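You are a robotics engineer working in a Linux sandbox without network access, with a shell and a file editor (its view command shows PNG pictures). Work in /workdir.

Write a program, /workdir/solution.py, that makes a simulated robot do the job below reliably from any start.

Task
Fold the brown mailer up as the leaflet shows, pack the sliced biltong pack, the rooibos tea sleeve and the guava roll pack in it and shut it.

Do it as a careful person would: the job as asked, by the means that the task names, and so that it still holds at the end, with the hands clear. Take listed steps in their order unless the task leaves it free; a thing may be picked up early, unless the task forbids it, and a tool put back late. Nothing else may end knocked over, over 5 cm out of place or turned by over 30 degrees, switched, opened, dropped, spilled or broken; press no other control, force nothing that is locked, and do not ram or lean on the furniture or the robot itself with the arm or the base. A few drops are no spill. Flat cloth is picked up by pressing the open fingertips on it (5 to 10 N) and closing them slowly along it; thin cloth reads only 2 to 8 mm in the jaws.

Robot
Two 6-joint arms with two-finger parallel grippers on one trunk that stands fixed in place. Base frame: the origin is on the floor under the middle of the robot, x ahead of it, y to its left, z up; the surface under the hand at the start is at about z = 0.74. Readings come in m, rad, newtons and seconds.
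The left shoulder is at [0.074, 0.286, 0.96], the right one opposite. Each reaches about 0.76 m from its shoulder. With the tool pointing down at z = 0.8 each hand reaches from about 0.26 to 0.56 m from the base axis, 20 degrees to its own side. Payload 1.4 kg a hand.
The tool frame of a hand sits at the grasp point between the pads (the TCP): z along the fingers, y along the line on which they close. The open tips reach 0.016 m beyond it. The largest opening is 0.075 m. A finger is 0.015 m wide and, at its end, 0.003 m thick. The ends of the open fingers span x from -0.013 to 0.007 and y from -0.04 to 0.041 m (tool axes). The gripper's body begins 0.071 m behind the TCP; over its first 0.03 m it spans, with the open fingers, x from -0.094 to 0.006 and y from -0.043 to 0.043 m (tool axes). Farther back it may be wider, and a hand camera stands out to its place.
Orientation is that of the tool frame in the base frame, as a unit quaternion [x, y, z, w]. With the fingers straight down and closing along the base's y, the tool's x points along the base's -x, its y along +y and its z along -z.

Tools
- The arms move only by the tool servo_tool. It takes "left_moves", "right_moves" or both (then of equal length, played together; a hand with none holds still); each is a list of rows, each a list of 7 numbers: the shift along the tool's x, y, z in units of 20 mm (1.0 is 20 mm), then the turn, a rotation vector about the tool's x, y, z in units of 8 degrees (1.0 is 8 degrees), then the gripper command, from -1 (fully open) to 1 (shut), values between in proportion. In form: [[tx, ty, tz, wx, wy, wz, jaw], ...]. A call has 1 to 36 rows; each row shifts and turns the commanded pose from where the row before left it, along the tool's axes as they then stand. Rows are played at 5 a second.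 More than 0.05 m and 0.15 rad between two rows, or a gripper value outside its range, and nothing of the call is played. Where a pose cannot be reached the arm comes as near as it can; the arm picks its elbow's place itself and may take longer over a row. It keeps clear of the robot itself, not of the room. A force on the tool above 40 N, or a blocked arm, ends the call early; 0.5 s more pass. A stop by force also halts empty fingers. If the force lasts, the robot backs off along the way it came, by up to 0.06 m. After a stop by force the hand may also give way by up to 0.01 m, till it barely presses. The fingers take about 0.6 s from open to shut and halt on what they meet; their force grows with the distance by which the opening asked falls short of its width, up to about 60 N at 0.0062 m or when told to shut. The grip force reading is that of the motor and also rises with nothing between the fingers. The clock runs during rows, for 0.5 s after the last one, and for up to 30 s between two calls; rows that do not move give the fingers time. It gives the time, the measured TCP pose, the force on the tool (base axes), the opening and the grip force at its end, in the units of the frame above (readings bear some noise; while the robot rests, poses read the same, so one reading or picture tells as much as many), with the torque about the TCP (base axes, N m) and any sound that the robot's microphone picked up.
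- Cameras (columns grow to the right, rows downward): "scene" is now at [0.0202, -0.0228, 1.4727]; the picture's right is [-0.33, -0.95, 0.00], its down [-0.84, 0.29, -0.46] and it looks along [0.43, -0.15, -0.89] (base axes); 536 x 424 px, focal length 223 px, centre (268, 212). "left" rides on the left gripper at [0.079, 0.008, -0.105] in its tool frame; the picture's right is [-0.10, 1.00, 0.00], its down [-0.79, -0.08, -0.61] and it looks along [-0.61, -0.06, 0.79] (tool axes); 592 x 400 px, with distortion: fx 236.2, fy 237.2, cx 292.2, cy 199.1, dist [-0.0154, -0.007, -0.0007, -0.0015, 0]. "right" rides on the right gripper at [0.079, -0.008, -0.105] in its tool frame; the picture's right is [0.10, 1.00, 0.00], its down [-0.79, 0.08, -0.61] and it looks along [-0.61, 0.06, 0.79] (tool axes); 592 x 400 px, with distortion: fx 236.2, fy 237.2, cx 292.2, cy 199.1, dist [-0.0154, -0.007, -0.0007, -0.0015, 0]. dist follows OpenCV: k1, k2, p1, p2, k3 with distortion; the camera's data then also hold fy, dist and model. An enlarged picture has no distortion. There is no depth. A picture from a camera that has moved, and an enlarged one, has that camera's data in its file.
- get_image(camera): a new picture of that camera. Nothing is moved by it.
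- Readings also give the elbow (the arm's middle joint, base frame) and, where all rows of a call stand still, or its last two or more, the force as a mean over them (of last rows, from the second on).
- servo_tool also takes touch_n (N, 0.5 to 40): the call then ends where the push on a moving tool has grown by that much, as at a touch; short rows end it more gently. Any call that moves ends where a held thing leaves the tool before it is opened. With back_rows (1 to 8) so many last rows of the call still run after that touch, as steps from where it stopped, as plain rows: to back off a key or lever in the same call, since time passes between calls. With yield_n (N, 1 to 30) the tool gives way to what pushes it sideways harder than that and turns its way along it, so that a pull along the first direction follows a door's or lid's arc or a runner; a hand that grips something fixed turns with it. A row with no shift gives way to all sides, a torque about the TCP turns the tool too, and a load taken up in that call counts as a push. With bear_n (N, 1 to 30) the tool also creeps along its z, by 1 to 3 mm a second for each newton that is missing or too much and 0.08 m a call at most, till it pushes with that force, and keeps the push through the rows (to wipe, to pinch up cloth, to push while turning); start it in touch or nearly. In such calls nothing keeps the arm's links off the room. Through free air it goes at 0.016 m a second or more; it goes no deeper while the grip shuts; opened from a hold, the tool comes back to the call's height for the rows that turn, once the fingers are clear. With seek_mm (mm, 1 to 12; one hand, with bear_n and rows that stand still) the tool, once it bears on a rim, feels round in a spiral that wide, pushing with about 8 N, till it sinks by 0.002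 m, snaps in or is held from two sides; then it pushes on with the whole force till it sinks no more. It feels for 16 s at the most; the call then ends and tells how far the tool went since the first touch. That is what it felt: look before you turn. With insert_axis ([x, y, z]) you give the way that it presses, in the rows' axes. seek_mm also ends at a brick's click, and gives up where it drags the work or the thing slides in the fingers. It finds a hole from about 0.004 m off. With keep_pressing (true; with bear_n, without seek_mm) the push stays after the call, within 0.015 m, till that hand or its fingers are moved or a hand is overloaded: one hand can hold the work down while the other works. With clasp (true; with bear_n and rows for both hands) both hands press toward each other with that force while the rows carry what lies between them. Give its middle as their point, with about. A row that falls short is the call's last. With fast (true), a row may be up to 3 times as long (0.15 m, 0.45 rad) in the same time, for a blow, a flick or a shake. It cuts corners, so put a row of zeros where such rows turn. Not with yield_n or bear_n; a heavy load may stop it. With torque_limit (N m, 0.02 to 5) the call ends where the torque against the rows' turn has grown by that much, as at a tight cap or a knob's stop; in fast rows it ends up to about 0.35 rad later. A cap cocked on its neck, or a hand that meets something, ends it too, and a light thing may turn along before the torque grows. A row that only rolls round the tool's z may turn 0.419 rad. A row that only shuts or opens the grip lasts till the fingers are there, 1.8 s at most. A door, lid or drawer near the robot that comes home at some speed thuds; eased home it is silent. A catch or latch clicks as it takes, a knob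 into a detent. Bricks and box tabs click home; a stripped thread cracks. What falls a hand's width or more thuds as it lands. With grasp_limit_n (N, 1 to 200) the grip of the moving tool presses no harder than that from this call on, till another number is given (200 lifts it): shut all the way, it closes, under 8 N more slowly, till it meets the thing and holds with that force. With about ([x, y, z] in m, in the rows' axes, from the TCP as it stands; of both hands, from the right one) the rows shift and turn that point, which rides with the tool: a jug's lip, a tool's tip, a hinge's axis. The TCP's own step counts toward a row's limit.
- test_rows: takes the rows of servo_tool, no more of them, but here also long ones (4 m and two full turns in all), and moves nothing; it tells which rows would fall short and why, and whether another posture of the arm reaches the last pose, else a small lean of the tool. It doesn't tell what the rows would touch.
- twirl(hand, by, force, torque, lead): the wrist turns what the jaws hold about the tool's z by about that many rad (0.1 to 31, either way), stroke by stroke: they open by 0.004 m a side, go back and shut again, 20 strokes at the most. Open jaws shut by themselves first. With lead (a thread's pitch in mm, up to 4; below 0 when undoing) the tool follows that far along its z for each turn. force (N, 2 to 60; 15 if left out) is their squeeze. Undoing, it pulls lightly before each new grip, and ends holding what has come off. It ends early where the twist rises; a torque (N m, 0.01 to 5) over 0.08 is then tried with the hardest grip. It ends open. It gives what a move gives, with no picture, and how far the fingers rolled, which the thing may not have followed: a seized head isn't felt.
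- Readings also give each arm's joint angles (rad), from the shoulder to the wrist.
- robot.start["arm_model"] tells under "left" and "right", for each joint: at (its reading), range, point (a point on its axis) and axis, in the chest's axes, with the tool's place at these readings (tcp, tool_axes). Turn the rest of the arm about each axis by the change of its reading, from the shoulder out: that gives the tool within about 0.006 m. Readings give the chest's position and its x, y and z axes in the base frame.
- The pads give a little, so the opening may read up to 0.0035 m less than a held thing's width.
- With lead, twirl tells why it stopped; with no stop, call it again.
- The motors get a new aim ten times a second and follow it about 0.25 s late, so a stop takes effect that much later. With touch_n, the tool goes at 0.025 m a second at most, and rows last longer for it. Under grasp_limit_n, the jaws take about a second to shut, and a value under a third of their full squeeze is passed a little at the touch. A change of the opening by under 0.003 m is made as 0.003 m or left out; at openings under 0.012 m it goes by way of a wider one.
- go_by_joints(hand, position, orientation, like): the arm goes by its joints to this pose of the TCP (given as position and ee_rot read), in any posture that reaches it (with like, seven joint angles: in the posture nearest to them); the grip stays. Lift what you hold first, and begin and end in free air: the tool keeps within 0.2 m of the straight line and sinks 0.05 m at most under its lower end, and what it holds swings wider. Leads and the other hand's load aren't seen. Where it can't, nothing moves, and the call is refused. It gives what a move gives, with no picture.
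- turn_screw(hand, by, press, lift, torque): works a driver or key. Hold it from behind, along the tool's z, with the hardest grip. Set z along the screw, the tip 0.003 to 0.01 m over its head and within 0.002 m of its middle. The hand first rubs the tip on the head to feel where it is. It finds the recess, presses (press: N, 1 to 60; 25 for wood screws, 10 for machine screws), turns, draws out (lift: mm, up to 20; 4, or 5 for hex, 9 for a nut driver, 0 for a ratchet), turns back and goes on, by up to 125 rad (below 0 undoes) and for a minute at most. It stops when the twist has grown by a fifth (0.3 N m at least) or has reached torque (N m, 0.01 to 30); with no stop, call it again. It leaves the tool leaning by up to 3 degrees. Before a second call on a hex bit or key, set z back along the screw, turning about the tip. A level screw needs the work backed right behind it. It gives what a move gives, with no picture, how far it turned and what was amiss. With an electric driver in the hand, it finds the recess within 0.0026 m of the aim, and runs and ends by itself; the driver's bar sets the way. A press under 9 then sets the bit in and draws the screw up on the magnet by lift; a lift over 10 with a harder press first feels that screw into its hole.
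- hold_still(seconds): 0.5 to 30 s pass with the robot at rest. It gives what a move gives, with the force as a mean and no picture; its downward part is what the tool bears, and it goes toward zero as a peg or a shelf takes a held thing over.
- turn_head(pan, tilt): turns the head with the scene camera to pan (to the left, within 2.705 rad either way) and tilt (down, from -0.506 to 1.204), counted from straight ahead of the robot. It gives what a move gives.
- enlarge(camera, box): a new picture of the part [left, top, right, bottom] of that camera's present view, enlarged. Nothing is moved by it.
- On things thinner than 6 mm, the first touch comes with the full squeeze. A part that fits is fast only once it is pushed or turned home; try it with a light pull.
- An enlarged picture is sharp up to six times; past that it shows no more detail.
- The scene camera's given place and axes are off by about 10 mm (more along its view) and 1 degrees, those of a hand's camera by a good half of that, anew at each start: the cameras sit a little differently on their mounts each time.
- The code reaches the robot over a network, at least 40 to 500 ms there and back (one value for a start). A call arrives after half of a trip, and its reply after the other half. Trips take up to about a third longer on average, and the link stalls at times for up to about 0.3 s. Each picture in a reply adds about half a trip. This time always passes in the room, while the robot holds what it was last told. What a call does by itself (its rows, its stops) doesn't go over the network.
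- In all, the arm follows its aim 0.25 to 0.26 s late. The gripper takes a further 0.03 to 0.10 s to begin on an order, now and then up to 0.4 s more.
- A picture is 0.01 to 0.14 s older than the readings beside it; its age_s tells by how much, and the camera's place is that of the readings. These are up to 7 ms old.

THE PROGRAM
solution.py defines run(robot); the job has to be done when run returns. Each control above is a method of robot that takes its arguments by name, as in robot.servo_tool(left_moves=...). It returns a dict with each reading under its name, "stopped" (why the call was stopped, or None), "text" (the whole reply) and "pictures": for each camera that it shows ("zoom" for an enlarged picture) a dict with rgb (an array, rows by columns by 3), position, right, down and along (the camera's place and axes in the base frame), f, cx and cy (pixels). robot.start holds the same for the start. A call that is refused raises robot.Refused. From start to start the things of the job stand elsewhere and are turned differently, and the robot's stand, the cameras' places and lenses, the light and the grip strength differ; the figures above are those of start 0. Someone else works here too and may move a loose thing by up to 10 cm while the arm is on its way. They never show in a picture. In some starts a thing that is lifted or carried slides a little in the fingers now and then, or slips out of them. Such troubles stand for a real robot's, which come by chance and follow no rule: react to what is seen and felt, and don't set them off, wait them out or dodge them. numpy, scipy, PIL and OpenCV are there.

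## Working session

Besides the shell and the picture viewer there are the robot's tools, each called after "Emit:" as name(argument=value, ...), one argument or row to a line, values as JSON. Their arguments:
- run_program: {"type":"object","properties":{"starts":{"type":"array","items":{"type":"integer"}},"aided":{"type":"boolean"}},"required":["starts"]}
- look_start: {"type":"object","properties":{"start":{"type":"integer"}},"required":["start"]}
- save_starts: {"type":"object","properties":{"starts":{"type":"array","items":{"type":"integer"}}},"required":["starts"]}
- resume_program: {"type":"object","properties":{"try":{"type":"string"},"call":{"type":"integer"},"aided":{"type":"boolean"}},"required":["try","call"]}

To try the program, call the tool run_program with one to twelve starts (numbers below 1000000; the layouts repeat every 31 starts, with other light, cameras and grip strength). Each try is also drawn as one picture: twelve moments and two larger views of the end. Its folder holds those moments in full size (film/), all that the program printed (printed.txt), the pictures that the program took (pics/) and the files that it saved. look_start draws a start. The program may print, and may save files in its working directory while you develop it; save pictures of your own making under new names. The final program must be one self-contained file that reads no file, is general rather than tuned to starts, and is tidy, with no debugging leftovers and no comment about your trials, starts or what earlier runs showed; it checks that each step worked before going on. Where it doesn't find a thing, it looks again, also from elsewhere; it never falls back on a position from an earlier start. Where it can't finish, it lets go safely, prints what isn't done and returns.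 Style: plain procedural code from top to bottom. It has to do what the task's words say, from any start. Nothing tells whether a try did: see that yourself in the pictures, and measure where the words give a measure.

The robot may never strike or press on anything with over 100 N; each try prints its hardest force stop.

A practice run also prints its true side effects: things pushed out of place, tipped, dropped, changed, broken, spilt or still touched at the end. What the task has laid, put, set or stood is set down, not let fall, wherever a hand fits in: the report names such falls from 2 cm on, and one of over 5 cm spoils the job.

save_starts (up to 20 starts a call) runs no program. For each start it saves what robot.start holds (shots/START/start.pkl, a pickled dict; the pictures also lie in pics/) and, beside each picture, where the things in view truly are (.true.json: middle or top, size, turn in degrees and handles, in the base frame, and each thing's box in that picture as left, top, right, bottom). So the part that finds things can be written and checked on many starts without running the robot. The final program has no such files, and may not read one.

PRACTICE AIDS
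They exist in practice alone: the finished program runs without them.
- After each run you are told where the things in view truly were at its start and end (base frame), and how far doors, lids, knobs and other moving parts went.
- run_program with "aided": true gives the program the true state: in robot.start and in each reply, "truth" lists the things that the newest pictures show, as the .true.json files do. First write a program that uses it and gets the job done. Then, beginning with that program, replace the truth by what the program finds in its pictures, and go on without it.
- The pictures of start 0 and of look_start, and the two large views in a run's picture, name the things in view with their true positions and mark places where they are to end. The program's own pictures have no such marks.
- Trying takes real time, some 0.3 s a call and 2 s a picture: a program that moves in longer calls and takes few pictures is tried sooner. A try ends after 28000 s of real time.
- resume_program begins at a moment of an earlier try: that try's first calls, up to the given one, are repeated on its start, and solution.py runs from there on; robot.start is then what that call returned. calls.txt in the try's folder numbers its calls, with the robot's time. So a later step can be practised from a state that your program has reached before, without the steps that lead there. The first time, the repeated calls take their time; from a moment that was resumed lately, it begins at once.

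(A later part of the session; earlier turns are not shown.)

```bash
cd /workdir && ls && ls src dev runs && wc -l src/* dev/*.py && cat src/a_base.py
```

```text
__pycache__
dev
pics
runs
shots
solution.py
src
start0
dev:
b.sh
build.sh
cal.pkl
cal1.py
cal2.py
cal3.py
col.py
coll.py
dry.py
e1.py
e10.py
e11.py
e12.py
e2.py
e3.py
e4.py
e5.py
e6.py
e7.py
e8.py
e9.py
env.py
env2.py
f1.py
harness.py
kin0.py
lib.py
log.sh
mont.py
rect.py
sim.py
vis.py

runs:
002_start1
003_start0
005_start20
006_start20
007_start20
008_start20
009_start20
010_start29
011_start29
012_start29
013_start20
013_start29
014_start1
014_start21
014_start29
015_start20
016_start20
017_start20
018_start20
019_start21
019_start29
020_start29
021_start29
022_start29
023_start29
024_start29
025_start29
026_start29
027_start29
028_start29
029_start29

src:
a_base.py
b_motion.py
c_vision.py
d_setup.py
  235 src/a_base.py
  119 src/b_motion.py
  228 src/c_vision.py
   33 src/d_setup.py
   17 dev/cal1.py
   30 dev/cal2.py
   19 dev/cal3.py
   20 dev/col.py
   10 dev/coll.py
   52 dev/dry.py
   21 dev/e1.py
   20 dev/e10.py
   24 dev/e11.py
   18 dev/e12.py
   22 dev/e2.py
   19 dev/e3.py
   25 dev/e4.py
   37 dev/e5.py
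   19 dev/e6.py
   31 dev/e7.py
   21 dev/e8.py
   19 dev/e9.py
   21 dev/env.py
    9 dev/env2.py
   45 dev/f1.py
   76 dev/harness.py
   16 dev/kin0.py
  105 dev/lib.py
   19 dev/mont.py
   20 dev/rect.py
  176 dev/sim.py
  144 dev/vis.py
 1670 total
"""Fold the brown mailer, pack three things into it and shut it.

Lengths are in mm and angles in degrees.  The room's frame is the robot's base
frame with z = 0 on the table.  The box's frame lies under the middle of its
floor: X to its right, Y toward its lid, Z up.
"""
import cv2
import numpy as np
from scipy.spatial import cKDTree
from scipy.spatial.transform import Rotation

HANDS = ('left', 'right')
SIDE = {'left': -1, 'right': 1}
OTHER = {'left': 'right', 'right': 'left'}
TABLE_HEIGHT = 740.0
job = {}


class GiveUp(Exception):
    """A step could not be done."""


# ---------------------------------------------------------------- geometry

def vec(*values):
    return np.array(values, float)


def unit(v):
    return np.asarray(v, float) / np.linalg.norm(v)


def sin(angle):
    return np.sin(np.radians(angle))


def cos(angle):
    return np.cos(np.radians(angle))


def wrap(angle, period=360.0):
    return (angle + period / 2) % period - period / 2


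def turn(x, y, z):
    """Rotation matrix of a rotation vector."""
    return cv2.Rodrigues(np.radians(vec(x, y, z)))[0]


def turn_of(matrix):
    """Rotation vector of a rotation matrix."""
    return Rotation.from_matrix(matrix).as_rotvec(degrees=True)


def pose(point=(0, 0, 0), axes=np.eye(3)):
    result = np.eye(4)
    result[:3, :3], result[:3, 3] = axes, point
    return result


def apply(frame, points):
    return np.asarray(points, float) @ frame[:3, :3].T + frame[:3, 3]


def nudged(frame, change):
    """A frame shifted and turned about its own origin, both in the room's axes."""
    return pose(frame[:3, 3] + change[:3], turn(*change[3:]) @ frame[:3, :3])


def change_of(old, new):
    return np.r_[new[:3, 3] - old[:3, 3], turn_of(new[:3, :3] @ old[:3, :3].T)]


def room_point(point):
    """A point of the base frame, in metres, as a point of the room's frame."""
    return vec(*point) * 1000 - vec(0, 0, TABLE_HEIGHT)


# ---------------------------------------------------------------- the arms

FLIP = np.diag([-1.0, 1.0, -1.0])
WRIST_TO_TCP = vec(44, 0, 166.3)
UPPER_ARM, FOREARM, FOREARM_BEND, WRIST = 264.0, 252.24, 13.761, 74.0
JOINT_LOW = vec(-147, -87, 2, -87.9, -87.9, -117.9)
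JOINT_HIGH = vec(147, 117, 175, 87.9, 87.9, 117.9)


def shoulder(hand):
    return vec(60, -300 * SIDE[hand], 220)


def forward(hand, q):
    """Pose of the TCP at these joint angles."""
    forearm = q[1] + q[2] - 90
    wrist = forearm + q[3]
    out = 20 + UPPER_ARM * sin(q[1]) + FOREARM * cos(forearm - FOREARM_BEND) + WRIST * cos(wrist)
    up = UPPER_ARM * cos(q[1]) - FOREARM * sin(forearm - FOREARM_BEND) - WRIST * sin(wrist)
    swing = turn(0, 0, q[0])
    axes = swing @ turn(0, wrist - 90, 0) @ turn(q[4], 0, 0) @ turn(0, 0, q[5]) @ FLIP
    return pose(shoulder(hand) + swing @ vec(out, 0, up) + axes @ WRIST_TO_TCP, axes)


def inverse(hand, frame):
    """Joint angles for a pose of the TCP, and the room left to the nearest limit."""
    centre = apply(frame, -WRIST_TO_TCP) - shoulder(hand)
    swing = np.degrees(np.arctan2(centre[1], centre[0]))
    m = turn(0, 0, -swing) @ frame[:3, :3] @ FLIP
    wrist = np.degrees(np.arctan2(m[0, 2], m[2, 2])) + 90
    out = np.hypot(*centre[:2]) - 20 - WRIST * cos(wrist)
    up = centre[2] + WRIST * sin(wrist)
    slack = UPPER_ARM + FOREARM - 4 - np.hypot(out, up)
    span = np.clip(np.hypot(out, up), 30, UPPER_ARM + FOREARM - 4)
    upper = np.degrees(np.arctan2(out, up) - np.arccos(
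        (span ** 2 + UPPER_ARM ** 2 - FOREARM ** 2) / (2 * span * UPPER_ARM)))
    bend = np.degrees(np.arccos((span ** 2 - UPPER_ARM ** 2 - FOREARM ** 2) / (2 * UPPER_ARM * FOREARM)))
    forearm = upper + bend - 90 + FOREARM_BEND
    q = vec(swing, upper, forearm - upper + 90, wrap(wrist - forearm),
            np.degrees(np.arcsin(np.clip(-m[1, 2], -1, 1))), np.degrees(np.arctan2(m[1, 0], m[1, 1])))
    return q, min((q - JOINT_LOW).min(), (JOINT_HIGH - q).min(), slack / 2)


def jacobian(hand, q):
    """Shift (mm) and turn (degrees) of the TCP for one degree of each joint."""
    here = forward(hand, q)
    return np.array([change_of(here, forward(hand, q + 0.01 * e)) * 100 for e in np.eye(6)]).T


# ---------------------------------------------------------------- the blank

THICK = 2.8


def mirrored(half):
    return half + [(-x, y) for x, y in half[::-1]]


def blank_panels():
    """Each panel's parent, a point of its crease, the crease's axis and its outline on the flat blank."""
    panels = {
        'floor': (None, None, None, mirrored([(103.2, -61.5), (103.2, 61.5)])),
        'front': ('floor', (0, -61.5), (-1, 0), mirrored(
            [(0, -122.5), (5, -123.5), (9.5, -128), (11, -133), (100.4, -133), (100.4, -61.5)])),
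        'back': ('floor', (0, 61.5), (1, 0), mirrored([(100.4, 61.5), (100.4, 134.4)])),
        'lid': ('back', (0, 134.4), (1, 0), mirrored([(92, 134.4), (92, 253.7)])),
        'flap': ('lid', (0, 253.7), (1, 0), mirrored(
            [(87, 253.7), (87, 300), (85.5, 308), (81, 314.5), (74.5, 319), (67, 320.4)]))}
    ear = [(100, 65), (154, 65), (157, 68), (157, 116.5), (132.5, 129.5), (100, 132)]
    for hand, s in SIDE.items():
        for name, parent, crease, outline in (
                ('outer', 'floor', 103.2, [(103.2, -62.7), (176.3, -62.7), (176.3, 62.7), (103.2, 62.7)]),
                ('top', hand + ' outer', 176.3, [(176.3, -58.5), (183.2, -58.5), (183.2, 58.5), (176.3, 58.5)]),
                ('inner', hand + ' top', 183.2, [(183.2, -58.5), (253.6, -55.5), (253.6, 55.5), (183.2, 58.5)]),
                ('front ear', 'front', 100, [(x, -y) for x, y in ear]),
                ('back ear', 'back', 100, ear),
                ('wing', 'lid', 92, [(92, 137.5), (103, 139.5), (117, 145.5), (131, 155.5), (144, 169.5),
                                     (155.6, 187.5), (155.6, 224), (92, 246)])):
            panels[f'{hand} {name}'] = (parent, (s * crease, 0), (0, -s), [(s * x, y) for x, y in outline])
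    return panels


PANELS = blank_panels()
CREASES = list(PANELS)[1:]
BOX_KEYS = ['x', 'y', 'yaw'] + CREASES
SLOTS = [[(s * 94.3, t * 19.5), (s * 99, t * 19.5), (s * 99, t * 45), (s * 94.3, t * 45)]
         for s in (-1, 1) for t in (-1, 1)]


def box_frame(box):
    return pose((box['x'], box['y'], 0), turn(0, 0, box['yaw']))


def panel_frames(box):
    """For each panel, the frame that carries points of the flat blank's middle plane into the room."""
    frames = {'floor': box_frame(box) @ pose((0, 0, THICK / 2))}
    for name in CREASES:
        parent, point, axis, _ = PANELS[name]
        point, axes = vec(*point, 0), turn(*vec(*axis, 0) * box[name])
        frames[name] = frames[parent] @ pose(point - axes @ point, axes)
    return frames


# ---------------------------------------------------------------- what is believed
# One Kalman filter holds the arms' and cameras' errors, the box's place and its creases' angles.
# An arm has six joint offsets, a shift, its camera's shift and turn, and a gain for sag.

PART = {'left': slice(0, 16), 'right': slice(16, 32), 'scene': slice(32, 38), 'box': slice(38, 57)}
MIDDLE_POSTURE = vec(0, 35, 105, 30, 0, 0)


def first_belief():
    arm = [2.5] * 6 + [12] * 3 + [5] * 3 + [0.6] * 3 + [0.4]
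    job['mean'] = np.zeros(57)
    job['mean'][[15, 31]] = -0.6
    job['spread'] = np.diag(vec(*arm, *arm, 8, 8, 12, 1, 1, 1, 300, 300, 180, *[0.05] * 16) ** 2)


def the_box():
    return dict(zip(BOX_KEYS, job['mean'][PART['box']]))


def expect(changes, doubt):
    """Set what is believed of the box after it was handled, and how doubtful that is."""
    for key, value in changes.items():
        i = PART['box'].start + BOX_KEYS.index(key)
        job['mean'][i] = value
        job['spread'][i, :] = job['spread'][:, i] = 0
        job['spread'][i, i] = doubt ** 2


def may_have_slid(shift, angle):
    i = PART['box'].start
    job['spread'][i:i + 3, i:i + 3] += np.diag(vec(shift, shift, angle) ** 2)


def arm_errors(hand, mean=None):
    """An arm's joint offsets, joint gains and shift."""
    errors = (job['mean'] if mean is None else mean)[PART[hand]]
    middle = MIDDLE_POSTURE + vec(40 * SIDE[hand], 0, 0, 0, 0, 0)
    gains = vec(1, 1, 1, 1, 1, 0) * np.radians(errors[15])
    shift = errors[6:9] + (forward(hand, middle) - forward(hand, middle + errors[:6]))[:3, 3]
    return errors[:6] - gains * middle, 1 + gains, shift


def true_pose(hand, q, mean=None):
    """Where the TCP truly is when the joints read q."""
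    offsets, gains, shift = arm_errors(hand, mean)
    return pose(shift) @ forward(hand, q * gains + offsets)


def joints_for(hand, frame):
    """The joint readings at which the TCP truly has this pose, and the room left to the nearest limit."""
    offsets, gains, shift = arm_errors(hand)
    q, room = inverse(hand, pose(-shift) @ frame)
    q = (q - offsets) / gains
    return q, min(room, (q - JOINT_LOW).min(), (JOINT_HIGH - q).min())
```

```bash
cd /workdir && cat src/b_motion.py src/d_setup.py dev/harness.py dev/b.sh dev/env2.py dev/f1.py
```

```text
# ---------------------------------------------------------------- moving

STIFFNESS = vec(80, 80, 80, 13, 10, 10)
FRICTION = vec(0.15, 0.65, 0.45, 0.35, 0.35, 0.3)
NO_PUSH = vec(0, 0, 0)


def call(name, **arguments):
    reply = getattr(job['robot'], name)(**arguments)
    if 'left_position' in reply:
        job['reply'] = reply
    return reply


def read_pose(hand):
    reply = job['reply']
    return pose(room_point(reply[hand + '_position']), Rotation.from_quat(reply[hand + '_ee_rot']).as_matrix())


def read_joints(hand):
    return inverse(hand, read_pose(hand))[0]


def read_width(hand):
    return job['reply'][hand + '_width'] * 1000


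def hand_pose(hand):
    return true_pose(hand, read_joints(hand))


def take_over(hand):
    """Go on from where the arm now is."""
    q = read_joints(hand)
    width = job[hand]['width'] if hand in job else read_width(hand)
    job[hand] = {'sent': read_pose(hand), 'q': q, 'aim': q, 'drag': np.zeros(6), 'width': width, 'push': NO_PUSH}


def stretches(hand, way, by_joints):
    """The stretches of a way, each as (start, end) with a pose or joint angles, an opening and a push."""
    arm = job[hand]
    places = [(arm['q'] if by_joints else true_pose(hand, arm['q']), arm['width'], arm['push'])]
    for frame, width, push in way:
        places.append((joints_for(hand, frame)[0] if by_joints else frame, width, push))
    return list(zip(places, places[1:]))


def between(hand, start, end, part):
    """Joint readings, opening and push part way along a stretch."""
    if start[0].ndim == 1:
        q = start[0] + (end[0] - start[0]) * part
    else:
        q = joints_for(hand, nudged(start[0], change_of(start[0], end[0]) * part))[0]
    q = np.clip(q, JOINT_LOW + 1, JOINT_HIGH - 1)
    return q, start[1] + (end[1] - start[1]) * part, start[2] + (end[2] - start[2]) * part


def rows_needed(hand, start, end, speed):
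    frames = [forward(hand, between(hand, start, end, part)[0]) for part in (0, 0.25, 0.5, 0.75, 1)]
    changes = np.array([change_of(a, b) for a, b in zip(frames, frames[1:])])
    length = max(np.linalg.norm(changes[:, :3], axis=1).sum() + 2 * np.linalg.norm(end[2] - start[2]),
                 2.5 * np.linalg.norm(changes[:, 3:], axis=1).sum())
    return max(1, int(np.ceil(length * 5 / speed)))


def command_for(hand, q, width, push):
    """The pose to send so that the soft, sticky joints come to q and push with that force."""
    arm = job[hand]
    aim = q.copy()
    if push.any():
        aim += np.degrees(np.degrees(jacobian(hand, q)[:3].T @ push / 1000) / STIFFNESS)
    drag = np.clip(arm['drag'] + (aim - arm['aim']) / 0.1, -1, 1)
    arm.update(q=q, aim=aim, drag=drag, width=width, push=push)
    return forward(hand, np.clip(aim + FRICTION * drag, JOINT_LOW, JOINT_HIGH)), width


def move(ways, speed=100, by_joints=False, **options):
    """Take each hand through its list of (pose, opening, push), all hands in step, at about speed mm/s."""
    count = max(map(len, ways.values()))
    parts = {hand: stretches(hand, way + way[-1:] * (count - len(way)), by_joints) for hand, way in ways.items()}
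    steps = []
    for i in range(count):
        n = max(rows_needed(hand, *parts[hand][i], speed) for hand in ways)
        steps += [{hand: command_for(hand, *between(hand, *parts[hand][i], (k + 1) / n)) for hand in ways}
                  for k in range(n)]
    fast = speed > 110
    rows = {hand: [] for hand in ways}
    for step in steps:
        changes = {hand: change_of(job[hand]['sent'], step[hand][0]) for hand in ways}
        size = max(max(np.linalg.norm(c[:3]) / 48, np.linalg.norm(c[3:]) / 8.3) for c in changes.values())
        n = max(1, int(np.ceil(size / (3 if fast else 1))))
        for hand, change in changes.items():
            for _ in range(n):
                back = job[hand]['sent'][:3, :3].T
                jaw = np.clip(1 - 2 * step[hand][1] / 75, -1, 1)
                rows[hand].append(np.r_[back @ change[:3] / n / 20, back @ change[3:] / n / 8, jaw].tolist())
                job[hand]['sent'] = nudged(job[hand]['sent'], change / n)
    if fast:
        options['fast'] = True
    for first in range(0, len(rows[hand]), 36):
        reply = call('servo_tool', **{h + '_moves': rows[h][first:first + 36] for h in ways}, **options)
        if reply['stopped']:
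            for hand in ways:
                take_over(hand)
            return False
    return True


def aim(point, lean, camera, width=0.0, finger=0, push=NO_PUSH, frame=np.eye(4)):
    """A waypoint that puts the fingertips at a point of some frame.

    The fingers lean from straight down by the vector lean (degrees, toward x and y), and the camera's side
    of the hand faces the bearing camera.  With finger 1 or -1, the point is for that finger's pad.
    """
    axes = turn(lean[1], -lean[0], 0) @ turn(0, 0, camera + 180) @ FLIP
    tool = pose(point, axes) @ pose((0, -finger * width / 2, -16))
    return frame @ tool, float(width), frame[:3, :3] @ vec(*push)


# ---------------------------------------------------------------- getting ready

def own_side(hand, x, y, z, lean_x=0, lean_in=0, camera=180, width=0):
    """A waypoint in the room, given as for the left hand and mirrored for the right one."""
    s = -SIDE[hand]
    return aim((x, s * y, z), (lean_x, -s * lean_in), s * camera, width)


def wake_up():
    """Send both arms to a known pose beside the work and turn the head to the table."""
    for hand in HANDS:
        frame = own_side(hand, 330, 330, 190)[0]
        call('go_by_joints', hand=hand, position=((frame[:3, 3] + (0, 0, TABLE_HEIGHT)) / 1000).tolist(),
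             orientation=Rotation.from_matrix(frame[:3, :3]).as_quat().tolist(),
             like=job['reply'][hand + '_joint angles'])
        take_over(hand)
        q = inverse(hand, frame)[0]
        job[hand].update(sent=frame, q=q, aim=q)
    call('turn_head', pan=0.0, tilt=1.1)


def calibrate():
    """Look at the flat blank from many postures to learn where the hands truly are."""
    views = []
    for posture in ((330, 140, 120, 0, 0, 180), (400, 120, 90, 0, 25, 90), (450, 130, 100, 25, 15, 130),
                    (330, 100, 70, 0, 45, 180), (430, 150, 90, -10, 10, 60), (390, 110, 60, 35, 15, 170)):
        move({hand: [own_side(hand, *posture)] for hand in HANDS}, 250, by_joints=True)
        for hand in HANDS:
            views.append(photo(hand))
            observe(views[-1])
    return views


# ======== development harness
import builtins, pickle, os, sys
np.set_printoptions(precision=1, suppress=True, linewidth=220)
_log = open('log.txt', 'w')
def print(*a, **k): builtins.print(*a, file=_log, flush=True, **k)
_call, _observe, _move, _make_view = call, observe, move, make_view
TRACK = []
TN = {'front wall': 'front', 'back wall': 'back', 'lid': 'lid', 'tuck flap': 'flap'}
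for _h in HANDS: TN.update({f'{_h} {a}': f'{_h} {b}' for a, b in (('outer wall', 'outer'), ('wall top', 'top'), ('inner wall', 'inner'), ('front ear',) * 2, ('back ear',) * 2, ('lid wing', 'wing'))})
def true_box(things=None):
    T = {t['name']: t for t in (things or job.get('truth', []))}; box = job.setdefault('tbox', {k: 0. for k in BOX_KEYS}); m = T.get('brown mailer')
    for n, k in TN.items():
        if 'brown mailer ' + n in T: box[k] = T['brown mailer ' + n]['now']
    if m:
        box.update(x=m['centre'][0] * 1000, y=m['centre'][1] * 1000, yaw=m['yaw']); job['ttilt'] = (m['tilt'], round(m['centre'][2] * 1000 - 741))
        A = [(0, 0)]; B = [m['centre'][:2]]
        for n, k in TN.items():
            t = T.get('brown mailer ' + n)
            if t and 'pivot' in t and PANELS[k][0] == 'floor': A.append(PANELS[k][1]); B.append(t['pivot'][:2])
        if len(A) > 3:
            A = np.array(A) @ [1, 1j]; B = np.array(B) @ [1000, 1000j]; e = ((B - B.mean()) * (A - A.mean()).conj()).sum(); box['yaw'] = np.degrees(np.angle(e))
    return dict(box)
def call(name, **k):
    r = _call(name, **k); job['n'] = job.get('n', 0) + 1
    if 'truth' in r: job['truth'] = r['truth']; true_box()
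    if name == 'servo_tool':
        extra = [l for l in r['text'].split('\n') if l and not l.startswith(('left_', 'right_', 'clock', 'chest', 'head', 'stops so', 'stopped in')) and 'joints allow' not in l]
        if r['stopped'] or extra: print(f'  ![{job["n"]}]', r['stopped'], extra)
    return r
def move(ways, *a, **k):
    for h, w in ways.items():
        m = min(joints_for(h, p[0])[1] for p in w)
        if m < 1.5: print(f'  IK [{job.get("n",0)+1}]', h, round(m, 1), min((joints_for(h, p[0]) for p in w), key=lambda t: t[1])[0])
    ok = _move(ways, *a, **k)
    for h in ways: TRACK.append((job['n'], h, job[h]['q'], job[h]['aim'], job[h]['drag'], job[h]['sent'], job[h]['push'], read_joints(h), job['reply'][h + '_contact_force'], job['reply'][h + '_moment']))
    return ok
def overlay(view, camera, box, scale=1):
    im = cv2.resize(view['rgb'], None, fx=scale, fy=scale, interpolation=cv2.INTER_CUBIC)
    for u, v in view['edges'][0]: cv2.circle(im, (int((u + .5) * scale), int((v + .5) * scale)), 0, (0, 255, 0), -1)
    for u, v in silhouette(view, camera, box)[2]: cv2.circle(im, (int((u + .5) * scale), int((v + .5) * scale)), 0 if scale < 1.5 else 1, (255, 0, 0), -1)
    return im
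def observe(view, *a, **k):
    pickle.dump({'view': {n: view[n] for n in ('source', 'rgb', 'lens', 'given', 'q') if n in view}, 'mean': job['mean'], 'spread': job['spread'], 'tbox': dict(job.get('tbox', {}))}, open(f'obs{job["n"]:03d}.pkl', 'wb'))
    ok = _observe(view, *a, **k); c, b, hits, ch, sd = view['fit']
    print(f'  obs[{job["n"]}] {view["source"][0]} {"ok" if ok else "BAD"} {hits}/{len(view["edges"][0])} cam{ch[:6]} box{ch[6:9]}', ' '.join(f'{short(n)}={b[n]:.0f}' for n, s in zip(CREASES, sd[9:]) if s > 1.5))
    cv2.imwrite(f'obs{job["n"]:03d}.jpg', overlay(view, c, b)[..., ::-1])
    return ok
def short(n): return n if ' ' not in n else n[0].upper() + ''.join(w[0] for w in n.split()[1:])
def T(tag='', hands=()):
    b = true_box(); o = f'[{job.get("n")}] {tag} ({b["x"]:.0f},{b["y"]:.0f},{b["yaw"]:.1f})' + (f' tilt{job["ttilt"]}' if job.get('ttilt', (0, 0))[0] else '') + ' ' + ' '.join(f'{short(n)}={b[n]:.0f}' for n in CREASES if abs(b[n]) >= 1.5)
    F = np.linalg.inv(box_frame(b if b['x'] else the_box()))
    for h in hands:
        o += f' | {h[0]} tip{apply(F @ hand_pose(h), (0, 0, 16))} e{F[:3, :3] @ (hand_pose(h) - true_pose(h, job[h]["q"]))[:3, 3]} F{F[:3, :3] @ vec(*job["reply"][h + "_contact_force"])} w{read_width(h):.1f}'
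    print(o); return b
def use_truth(place=True, creases=True):
    b = true_box()
    if place: expect({k: b[k] for k in ('x', 'y')}, 0.4); expect({'yaw': b['yaw']}, 0.2)
    if creases: expect({k: b[k] for k in CREASES}, 0.2)
def checkpoint(tag=''):
    pickle.dump({k: v for k, v in job.items() if k not in ('robot', 'reply')}, open(f'state{job["n"]:03d}.pkl', 'wb')); print(f'== checkpoint {job["n"]} {tag} t={job["reply"]["clock"]:.0f}')
def begin(robot):
    job.clear(); job.update(robot=robot, reply=robot.start, n=0)
    if 'STATE' in globals():
        import base64; job.update(pickle.loads(base64.b64decode(STATE)))
        if 'left_position' not in robot.start: job['reply'] = robot.hold_still(seconds=0.5); job['n'] += 1
        return True
    job['truth'] = robot.start.get('truth', []); first_belief()
    for h in HANDS: take_over(h)
    return False
def zoom(point=None, half=70):
    b = the_box(); c = job['scene']; p = vec(b['x'], b['y'], 40) if point is None else apply(box_frame(b), point)
    (u, v), _ = project(c, c['given'], p); hh = half * 424 / 536; u = np.clip(u, half, 536 - half); v = np.clip(v, hh, 424 - hh)
    return call('enlarge', camera='scene', box=[int(u - half), int(v - hh), int(u + half), int(v + hh)])['pictures']['zoom']
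def SH(*a, **k): pass
#!/bin/bash
# b.sh [-s STATEFILE] files... : build solution.py from src + harness + files
cd /workdir; S=""
if [ "$1" = "-s" ]; then S="$2"; shift 2; fi
cat src/a_base.py src/b_motion.py src/c_vision.py $(ls src/[d-y]_*.py 2>/dev/null) dev/harness.py > solution.py
if [ -n "$S" ]; then echo "STATE='$(base64 -w0 $S)'" >> solution.py; fi
cat "$@" >> solution.py
python -m py_compile solution.py
import os,glob,json
_d=os.getcwd(); os.chdir('/tmp')
for _f in sorted(glob.glob('/workdir/src/[a-y]_*.py'))+['/workdir/dev/harness.py']: exec(compile(open(_f).read(),_f,'exec'))
os.chdir(_d); print=builtins.print
from PIL import Image
def load_view(d):
    v=d['view']; K=v['lens']; r=job.get('reply')
    pic={'rgb':v['rgb'],'f':K[0,0],'fy':K[1,1],'cx':K[0,2]+.5,'cy':K[1,2]+.5,'position':(0,0,0),'right':(1,0,0),'down':(0,1,0),'along':(0,0,1)}
    w=make_view('scene',pic); w.update(v); return w
def on_panel(name, x, y, off=0.0, **angles):
    """point of a panel (flat coordinates) in the box frame, off its inner face, and the inner normal"""
    b = dict(the_box(), x=0, y=0, yaw=0, **{k.replace('_', ' '): v for k, v in angles.items()}); F = panel_frames(b)[name]
    return apply(F, (x, y, off)), F[:3, 2]
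def lead(h):
    c=change_of(read_pose(h),job[h]['sent']); return f"lead {np.linalg.norm(c[:3]):.0f}mm {np.linalg.norm(c[3:]):.1f}deg dq{inverse(h,job[h]['sent'])[0]-read_joints(h)}"
def front_test():
    move({hand: [own_side(hand, 330, 220, 100, 0, 20, 100)] for hand in HANDS}, 250, by_joints=True)
    B = box_frame(the_box()); X = 20; w=50
    def hold(z, f=0, s=0): return aim((X, -12, z), (28, 0), 180, push=(0, -s, -f), frame=B)
    def edge(a, gap=0., f=0., down=0., up=0.):
        p, n = on_panel('front', X, -133 - gap, -1, front=a); t = vec(0, cos(a), -sin(a))
        return aim(p + (0, 0, up), (-18, 7), 0, w, 1, f * t + n * min(3, 0.25 * a) * (f>0) - vec(0, 0, down), B)
    def L(tag):
        P=np.linalg.inv(box_frame(true_box()))@hand_pose('right'); p=apply(P,(0,w/2,16)); F=B[:3,:3].T@job['reply']['right_contact_force']
        call('enlarge',camera='right',box=[280,100,420,200]); t=true_box()
        print(f"{job['n']} {tag} ({t['x']:.0f},{t['yaw']:.1f}) {job['ttilt']} tip{p} lean{np.degrees(np.arcsin(P[1,2])):.1f} a{t['front']:.1f} edge z{sin(t['front'])*71.5:.1f} F{F}",lead('right'))
    move({'left': [hold(60)], 'right': [edge(0, 8, up=60)]}, 250, by_joints=True); T('above')
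    move({'left': [hold(8), hold(3, 14, 3)], 'right': [edge(0, 4, up=8), edge(0, 4, down=3)]}, 80); T('down', HANDS); print(lead('left'))
    move({'right': [edge(0, -2, 4, 3), edge(0, -2, 4), edge(2, -2, 4)]}, 25); L('first')
    move({'right': [edge(2, 4), edge(0, 4, down=3)]}, 40); L('back')
    P=7
    move({'right': [edge(0, -2, P, 3)]}, 30); L('in')
    move({'right': [edge(0, -2, P), edge(6, -2, P)]}, 20); L('6')
    for a in (12,18,30, 45, 60): move({'right': [edge(a - 5, -2, P), edge(a, -2, P)]}, 30); L(a); P=max(4,P-1) if a>12 else P
    move({'right': [edge(60, 0, 0), edge(60, 15), edge(35, 22)]}, 80); a0 = T('free')['front']
    if a0 < 10: return
    def hold2(z, f=0, s=0): return aim((-25, 40, z), (30, 0), 180, push=(0, -s, -f), frame=B)
    move({'left':[hold(3),hold(20),hold2(20),hold2(3,14,2)]}); checkpoint()
    def press(a, f=1., back=0., up=0.):
        p, n = on_panel('front', 45, -133, -1.4, front=a); b = max(a, 75)
        p = p - 16 * vec(0, -cos(b), sin(b)) + (3 + back) * vec(0, -sin(b), -cos(b)) + (0, 0, up)
        return aim(p, (np.interp(a, [0, 90, 175], [-15, -20, -30]), np.interp(a, [30, 90, 130, 175], [15, 15, 10, 5])), 0, 0, 0, f * (n * min(4,a/12) + vec(0, 1.5 * cos(min(a, 90)), 0)), B)
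    move({'right': [press(a0, 0, 14, 20), press(a0, 0, 12), press(a0, 0)]}, 80); T('under', ['right']); SH()
    last = int(a0)
    for top in (90, 130, 155, 180):
        move({'right': [press(a) for a in np.linspace(last, top, 8)]}, 60); zoom((0, -40, 30), 50); T(f'push {top}', ['right']); last = top; SH()
    move({'right': [press(180, f=2.5)]}, 60); zoom((0, -40, 30), 50); T('hard', ['right'])
    move({'right': [press(a, f=max(0, (a - 90) / 90)) for a in range(175, 60, -15)] + [press(70, 0, 5, 40)]}, 100); zoom((0, -40, 30), 50); T('released', ['right']); SH()
    checkpoint()
    for f in (18,21,24,27,30):
        ok=move({'left':[hold2(3,f,2)]*8},60); print(f,lead('left'),job['reply']['left_contact_force'])
        if not ok: break
def run(robot):
    begin(robot); use_truth(); front_test()
```

View /workdir/pics/leaf.png

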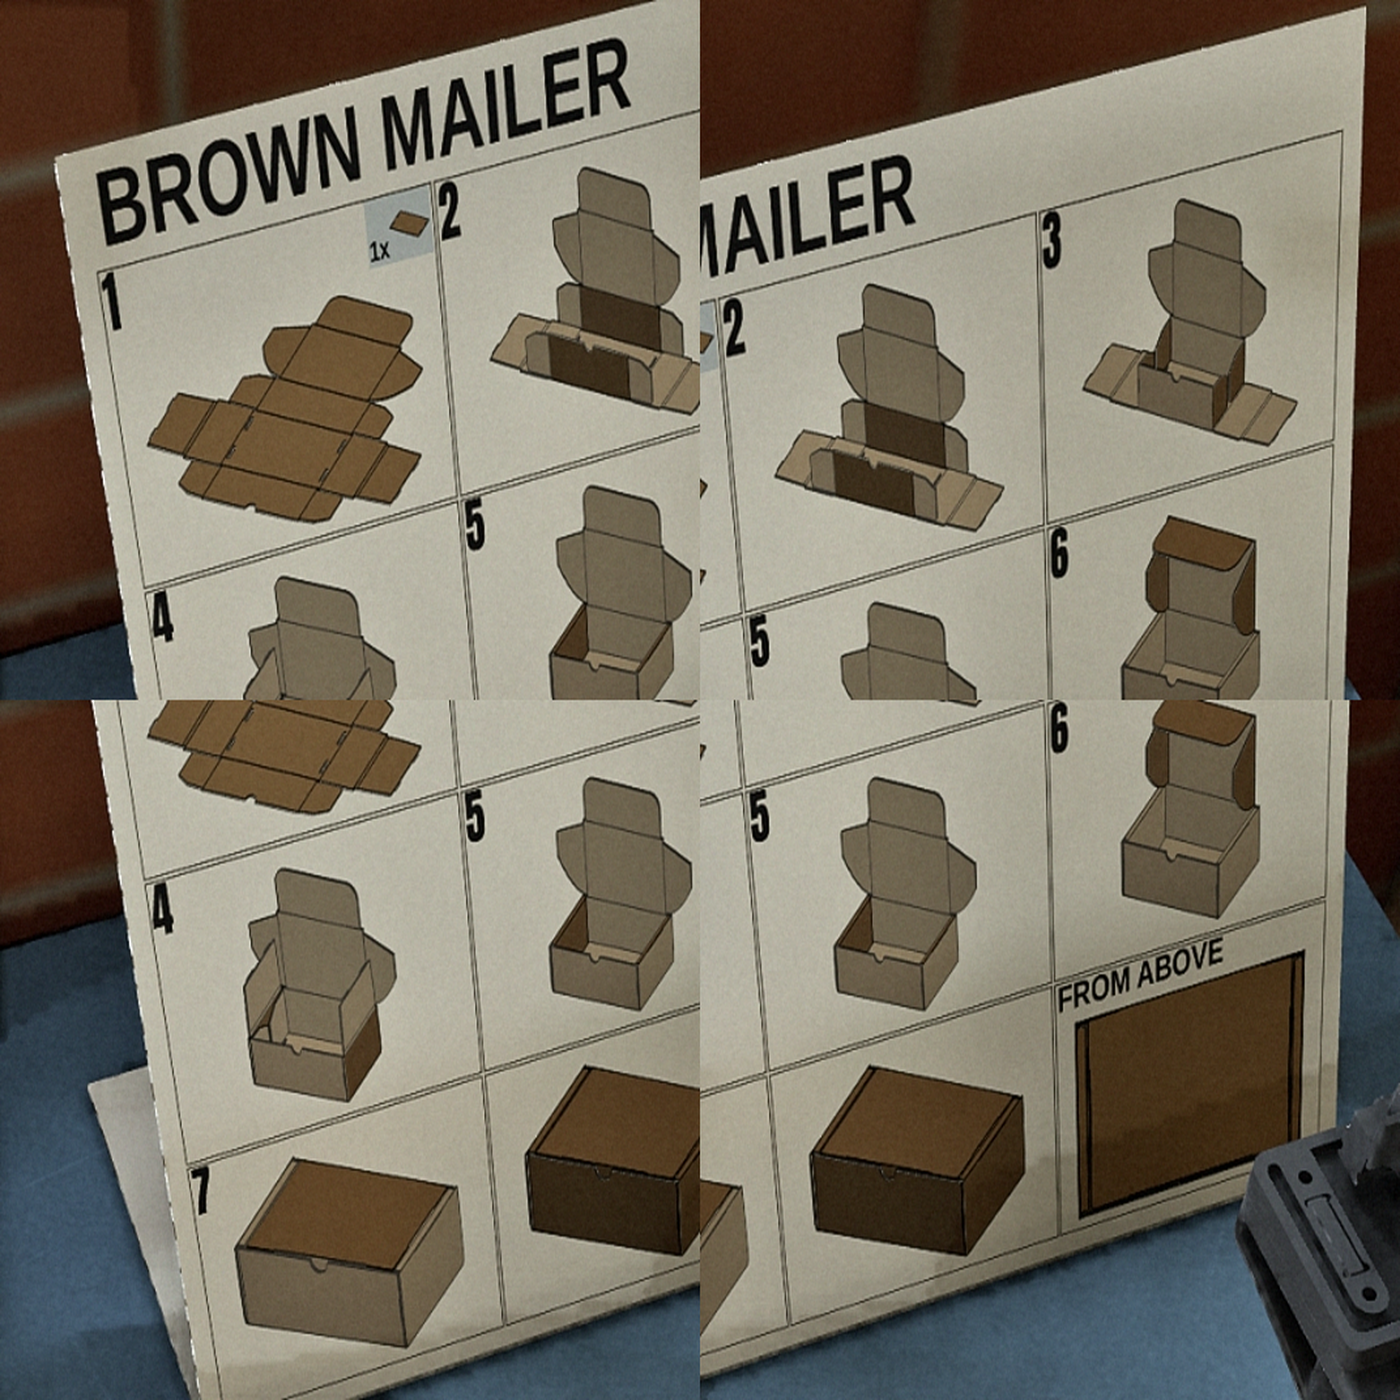

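```bash
cd /workdir && grep -rh "reach" runs/02*/log.txt | cut -c1-600 | head -5; cat dev/log.sh; cat dev/mont.py; ls runs/029_start29; cat runs/029_start29/log.txt | cut -c1-300
```

```text
  ![31] None ['right hand out of reach, approached as far as the arm can: row 2 (row 2: the arm would meet the other arm; short by 0.003 m and 0.0 rad)']
  ![40] None ['right hand out of reach, approached as far as the arm can: row 2 (row 2: the arm would meet the other arm; short by 0.007 m and 0.0 rad)', 'stops so far: 1']
  ![42] None ['left hand out of reach, approached as far as the arm can: row 1 (row 1: the arm would meet the other arm; short by 0.004 m and 0.017 rad)', 'right hand out of reach, approached as far as the arm can: row 1 (row 1: the arm would meet the other arm; short by 0.022 m and 0.07 rad)', 'stops so far: 1']
  ![44] None ['right hand out of reach, approached as far as the arm can: row 1 (row 1: the arm would meet the other arm; short by 0.005 m and 0.017 rad)', 'stops so far: 1']
  ![24] None ['left hand out of reach, approached as far as the arm can: row 3 (row 3: the arm would meet the other arm; short by 0.009 m and 0.07 rad)', 'right hand out of reach, approached as far as the arm can: row 3 (row 3: the arm would meet the other arm; short by 0.004 m and 0.07 rad)']
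#!/bin/sh
d=$(ls -d /workdir/runs/${1}* | tail -1); cat $(find $d -name log.txt | head -1)
import sys,glob
from PIL import Image, ImageDraw
# mont.py run cols scale idx...
run=sorted(glob.glob(f'/workdir/runs/{sys.argv[1]}*'))[-1]; cols=int(sys.argv[2]); sc=float(sys.argv[3])
fs=sorted(glob.glob(run+'/pics/*.png'))
if len(sys.argv)>4:
    sel=[]
    for a in sys.argv[4:]:
        if '-' in a:
            lo,hi=a.split('-'); sel+=[f for f in fs if int(lo)<=int(f.split('/')[-1].split('_')[0])<=int(hi)]
        else: sel+=[f for f in fs if int(f.split('/')[-1].split('_')[0])==int(a)]
    fs=sel
ims=[Image.open(f).convert('RGB') for f in fs]
w=int(max(i.width for i in ims)*sc); h=int(max(i.height for i in ims)*sc)
M=Image.new('RGB',(w*cols,h*((len(ims)+cols-1)//cols)))
for k,(f,i) in enumerate(zip(fs,ims)):
    i=i.resize((int(i.width*sc),int(i.height*sc)),Image.LANCZOS); ImageDraw.Draw(i).text((3,3),f.split('/')[-1][:-4],fill=(255,255,0))
    M.paste(i,(k%cols*w,k//cols*h))
M.save('/workdir/pics/m.png'); print(M.size,len(ims))
calls.txt
coll.pkl
film
film.png
log.txt
pics
printed.txt
solution.py
  ![30] stopped in row 1 (left hand): the arm was blocked (arm near the other arm); the commanded pose is now the measured one []
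  ![38] None ['left hand out of reach, approached as far as the arm can: row 2 (row 2: the arm would meet the other arm; short by 0.01 m and 0.0 rad)']
  ![49] None ['left hand out of reach, approached as far as the arm can: row 2 (row 2: the arm would meet the other arm; short by 0.011 m and 0.0 rad)']
  ![59] stopped in row 2 (left hand): the arm was blocked (hand on the other arm); the commanded pose is now the measured one []
  ![68] None ['left hand out of reach, approached as far as the arm can: row 2 (row 2: the arm would meet the other arm; short by 0.01 m and 0.0 rad)']
  ![76] stopped in row 2 (left hand): the arm was blocked (hand on the other arm); the commanded pose is now the measured one []
  ![83] None ['left hand out of reach, approached as far as the arm can: row 2 (row 2: the arm would meet the other arm; short by 0.005 m and 0.0 rad)']
  ![94] stopped in row 2 (left hand): the arm was blocked (hand on the other arm); the commanded pose is now the measured one []
  ![101] None ['the left forearm leant on something, up to 7 N']
  ![102] None ['left hand out of reach, approached as far as the arm can: row 1 (row 1: the arm would meet the other arm; short by 0.005 m and 0.0 rad)', 'the right forearm leant on something, up to 10 N']
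  ![103] None ['the left forearm leant on something, up to 9 N']
  ![110] None ['left hand out of reach, approached as far as the arm can: row 2 (row 2: the arm would meet the other arm; short by 0.008 m and 0.0 rad)']
  ![120] stopped in row 2 (left hand): the arm was blocked (hand on the other arm); the commanded pose is now the measured one []
  ![127] stopped in row 1 (left hand): the arm was blocked (hand on the other arm); the commanded pose is now the measured one []
  ![136] None ['left hand out of reach, approached as far as the arm can: row 2 (row 2: the arm would meet the other arm; short by 0.008 m and 0.0 rad)']
  ![156] None ['left hand out of reach, approached as far as the arm can: row 1 (row 1: the arm would meet the other arm; short by 0.008 m and 0.0 rad)']
  ![165] stopped in row 1 (left hand): the arm was blocked (arm near the other arm); the commanded pose is now the measured one []
  ![174] None ['left hand out of reach, approached as far as the arm can: row 1 (row 1: the arm would meet the other arm; short by 0.005 m and 0.0 rad)']
  ![184] None ['left hand out of reach, approached as far as the arm can: row 2 (row 2: the arm would meet the other arm; short by 0.008 m and 0.0 rad)']
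  ![194] None ['the left forearm leant on something, up to 7 N']
  ![195] None ['the left forearm leant on something, up to 12 N']
  ![196] None ['the left forearm leant on something, up to 10 N']
  ![205] stopped in row 2 (left hand): the arm was blocked (hand on the other arm); the commanded pose is now the measured one []
  ![212] None ['left hand out of reach, approached as far as the arm can: row 2 (row 2: the arm would meet the other arm; short by 0.006 m and 0.0 rad)']
  ![220] stopped in row 2 (left hand): the arm was blocked (arm near the other arm); the commanded pose is now the measured one []
  ![227] stopped in row 2 (left hand): the arm was blocked (arm near the other arm); the commanded pose is now the measured one []
  ![248] None ['the left forearm leant on something, up to 15 N']
  ![249] stopped in row 2 (left hand): the arm was blocked (hand on the other arm); the commanded pose is now the measured one ['the left forearm leant on something, up to 34 N']
  ![257] stopped in row 2 (left hand): the arm was blocked (arm near the other arm); the commanded pose is now the measured one []
  ![266] stopped in row 2 (left hand): the arm was blocked (arm near the other arm); the commanded pose is now the measured one []
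  ![277] None ['left hand out of reach, approached as far as the arm can: row 1 (row 1: the arm would meet the other arm; short by 0.009 m and 0.0 rad)']
  ![283] stopped in row 2 (left hand): the arm was blocked (arm near the other arm); the commanded pose is now the measured one []
  ![292] None ['left hand out of reach, approached as far as the arm can: row 1 (row 1: the arm would meet the other arm; short by 0.005 m and 0.0 rad)']
  ![300] None ['left hand out of reach, approached as far as the arm can: row 1 (row 1: the arm would meet the other arm; short by 0.009 m and 0.0 rad)']
  ![306] stopped in row 2 (left hand): the arm was blocked (arm near the other arm); the commanded pose is now the measured one []
  ![317] None ['left hand out of reach, approached as far as the arm can: row 1 (row 1: the arm would meet the other arm; short by 0.01 m and 0.0 rad)']
  ![325] stopped in row 2 (left hand): the arm was blocked (hand on the other arm); the commanded pose is now the measured one []
  ![335] None ['left hand out of reach, approached as far as the arm can: row 1 (row 1: the arm would meet the other arm; short by 0.01 m and 0.0 rad)']
  ![344] stopped in row 2 (left hand): the arm was blocked (arm near the other arm); the commanded pose is now the measured one []
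  ![353] None ['left hand out of reach, approached as far as the arm can: row 1 (row 1: the arm would meet the other arm; short by 0.009 m and 0.0 rad)']
  ![364] stopped in row 2 (left hand): the arm was blocked (arm near the other arm); the commanded pose is now the measured one []
  ![386] stopped in row 2 (left hand): the arm was blocked (hand on the other arm); the commanded pose is now the measured one []
  ![397] None ['left hand out of reach, approached as far as the arm can: row 2 (row 2: the arm would meet the other arm; short by 0.005 m and 0.0 rad)']
  ![404] stopped in row 2 (left hand): the arm was blocked (hand on the other arm); the commanded pose is now the measured one []
  ![411] None ['left hand out of reach, approached as far as the arm can: row 2 (row 2: the arm would meet the other arm; short by 0.004 m and 0.0 rad)']
  ![419] None ['left hand out of reach, approached as far as the arm can: row 2 (row 2: the arm would meet the other arm; short by 0.006 m and 0.0 rad)']
  ![429] None ['left hand out of reach, approached as far as the arm can: row 2 (row 2: the arm would meet the other arm; short by 0.004 m and 0.0 rad)']
```

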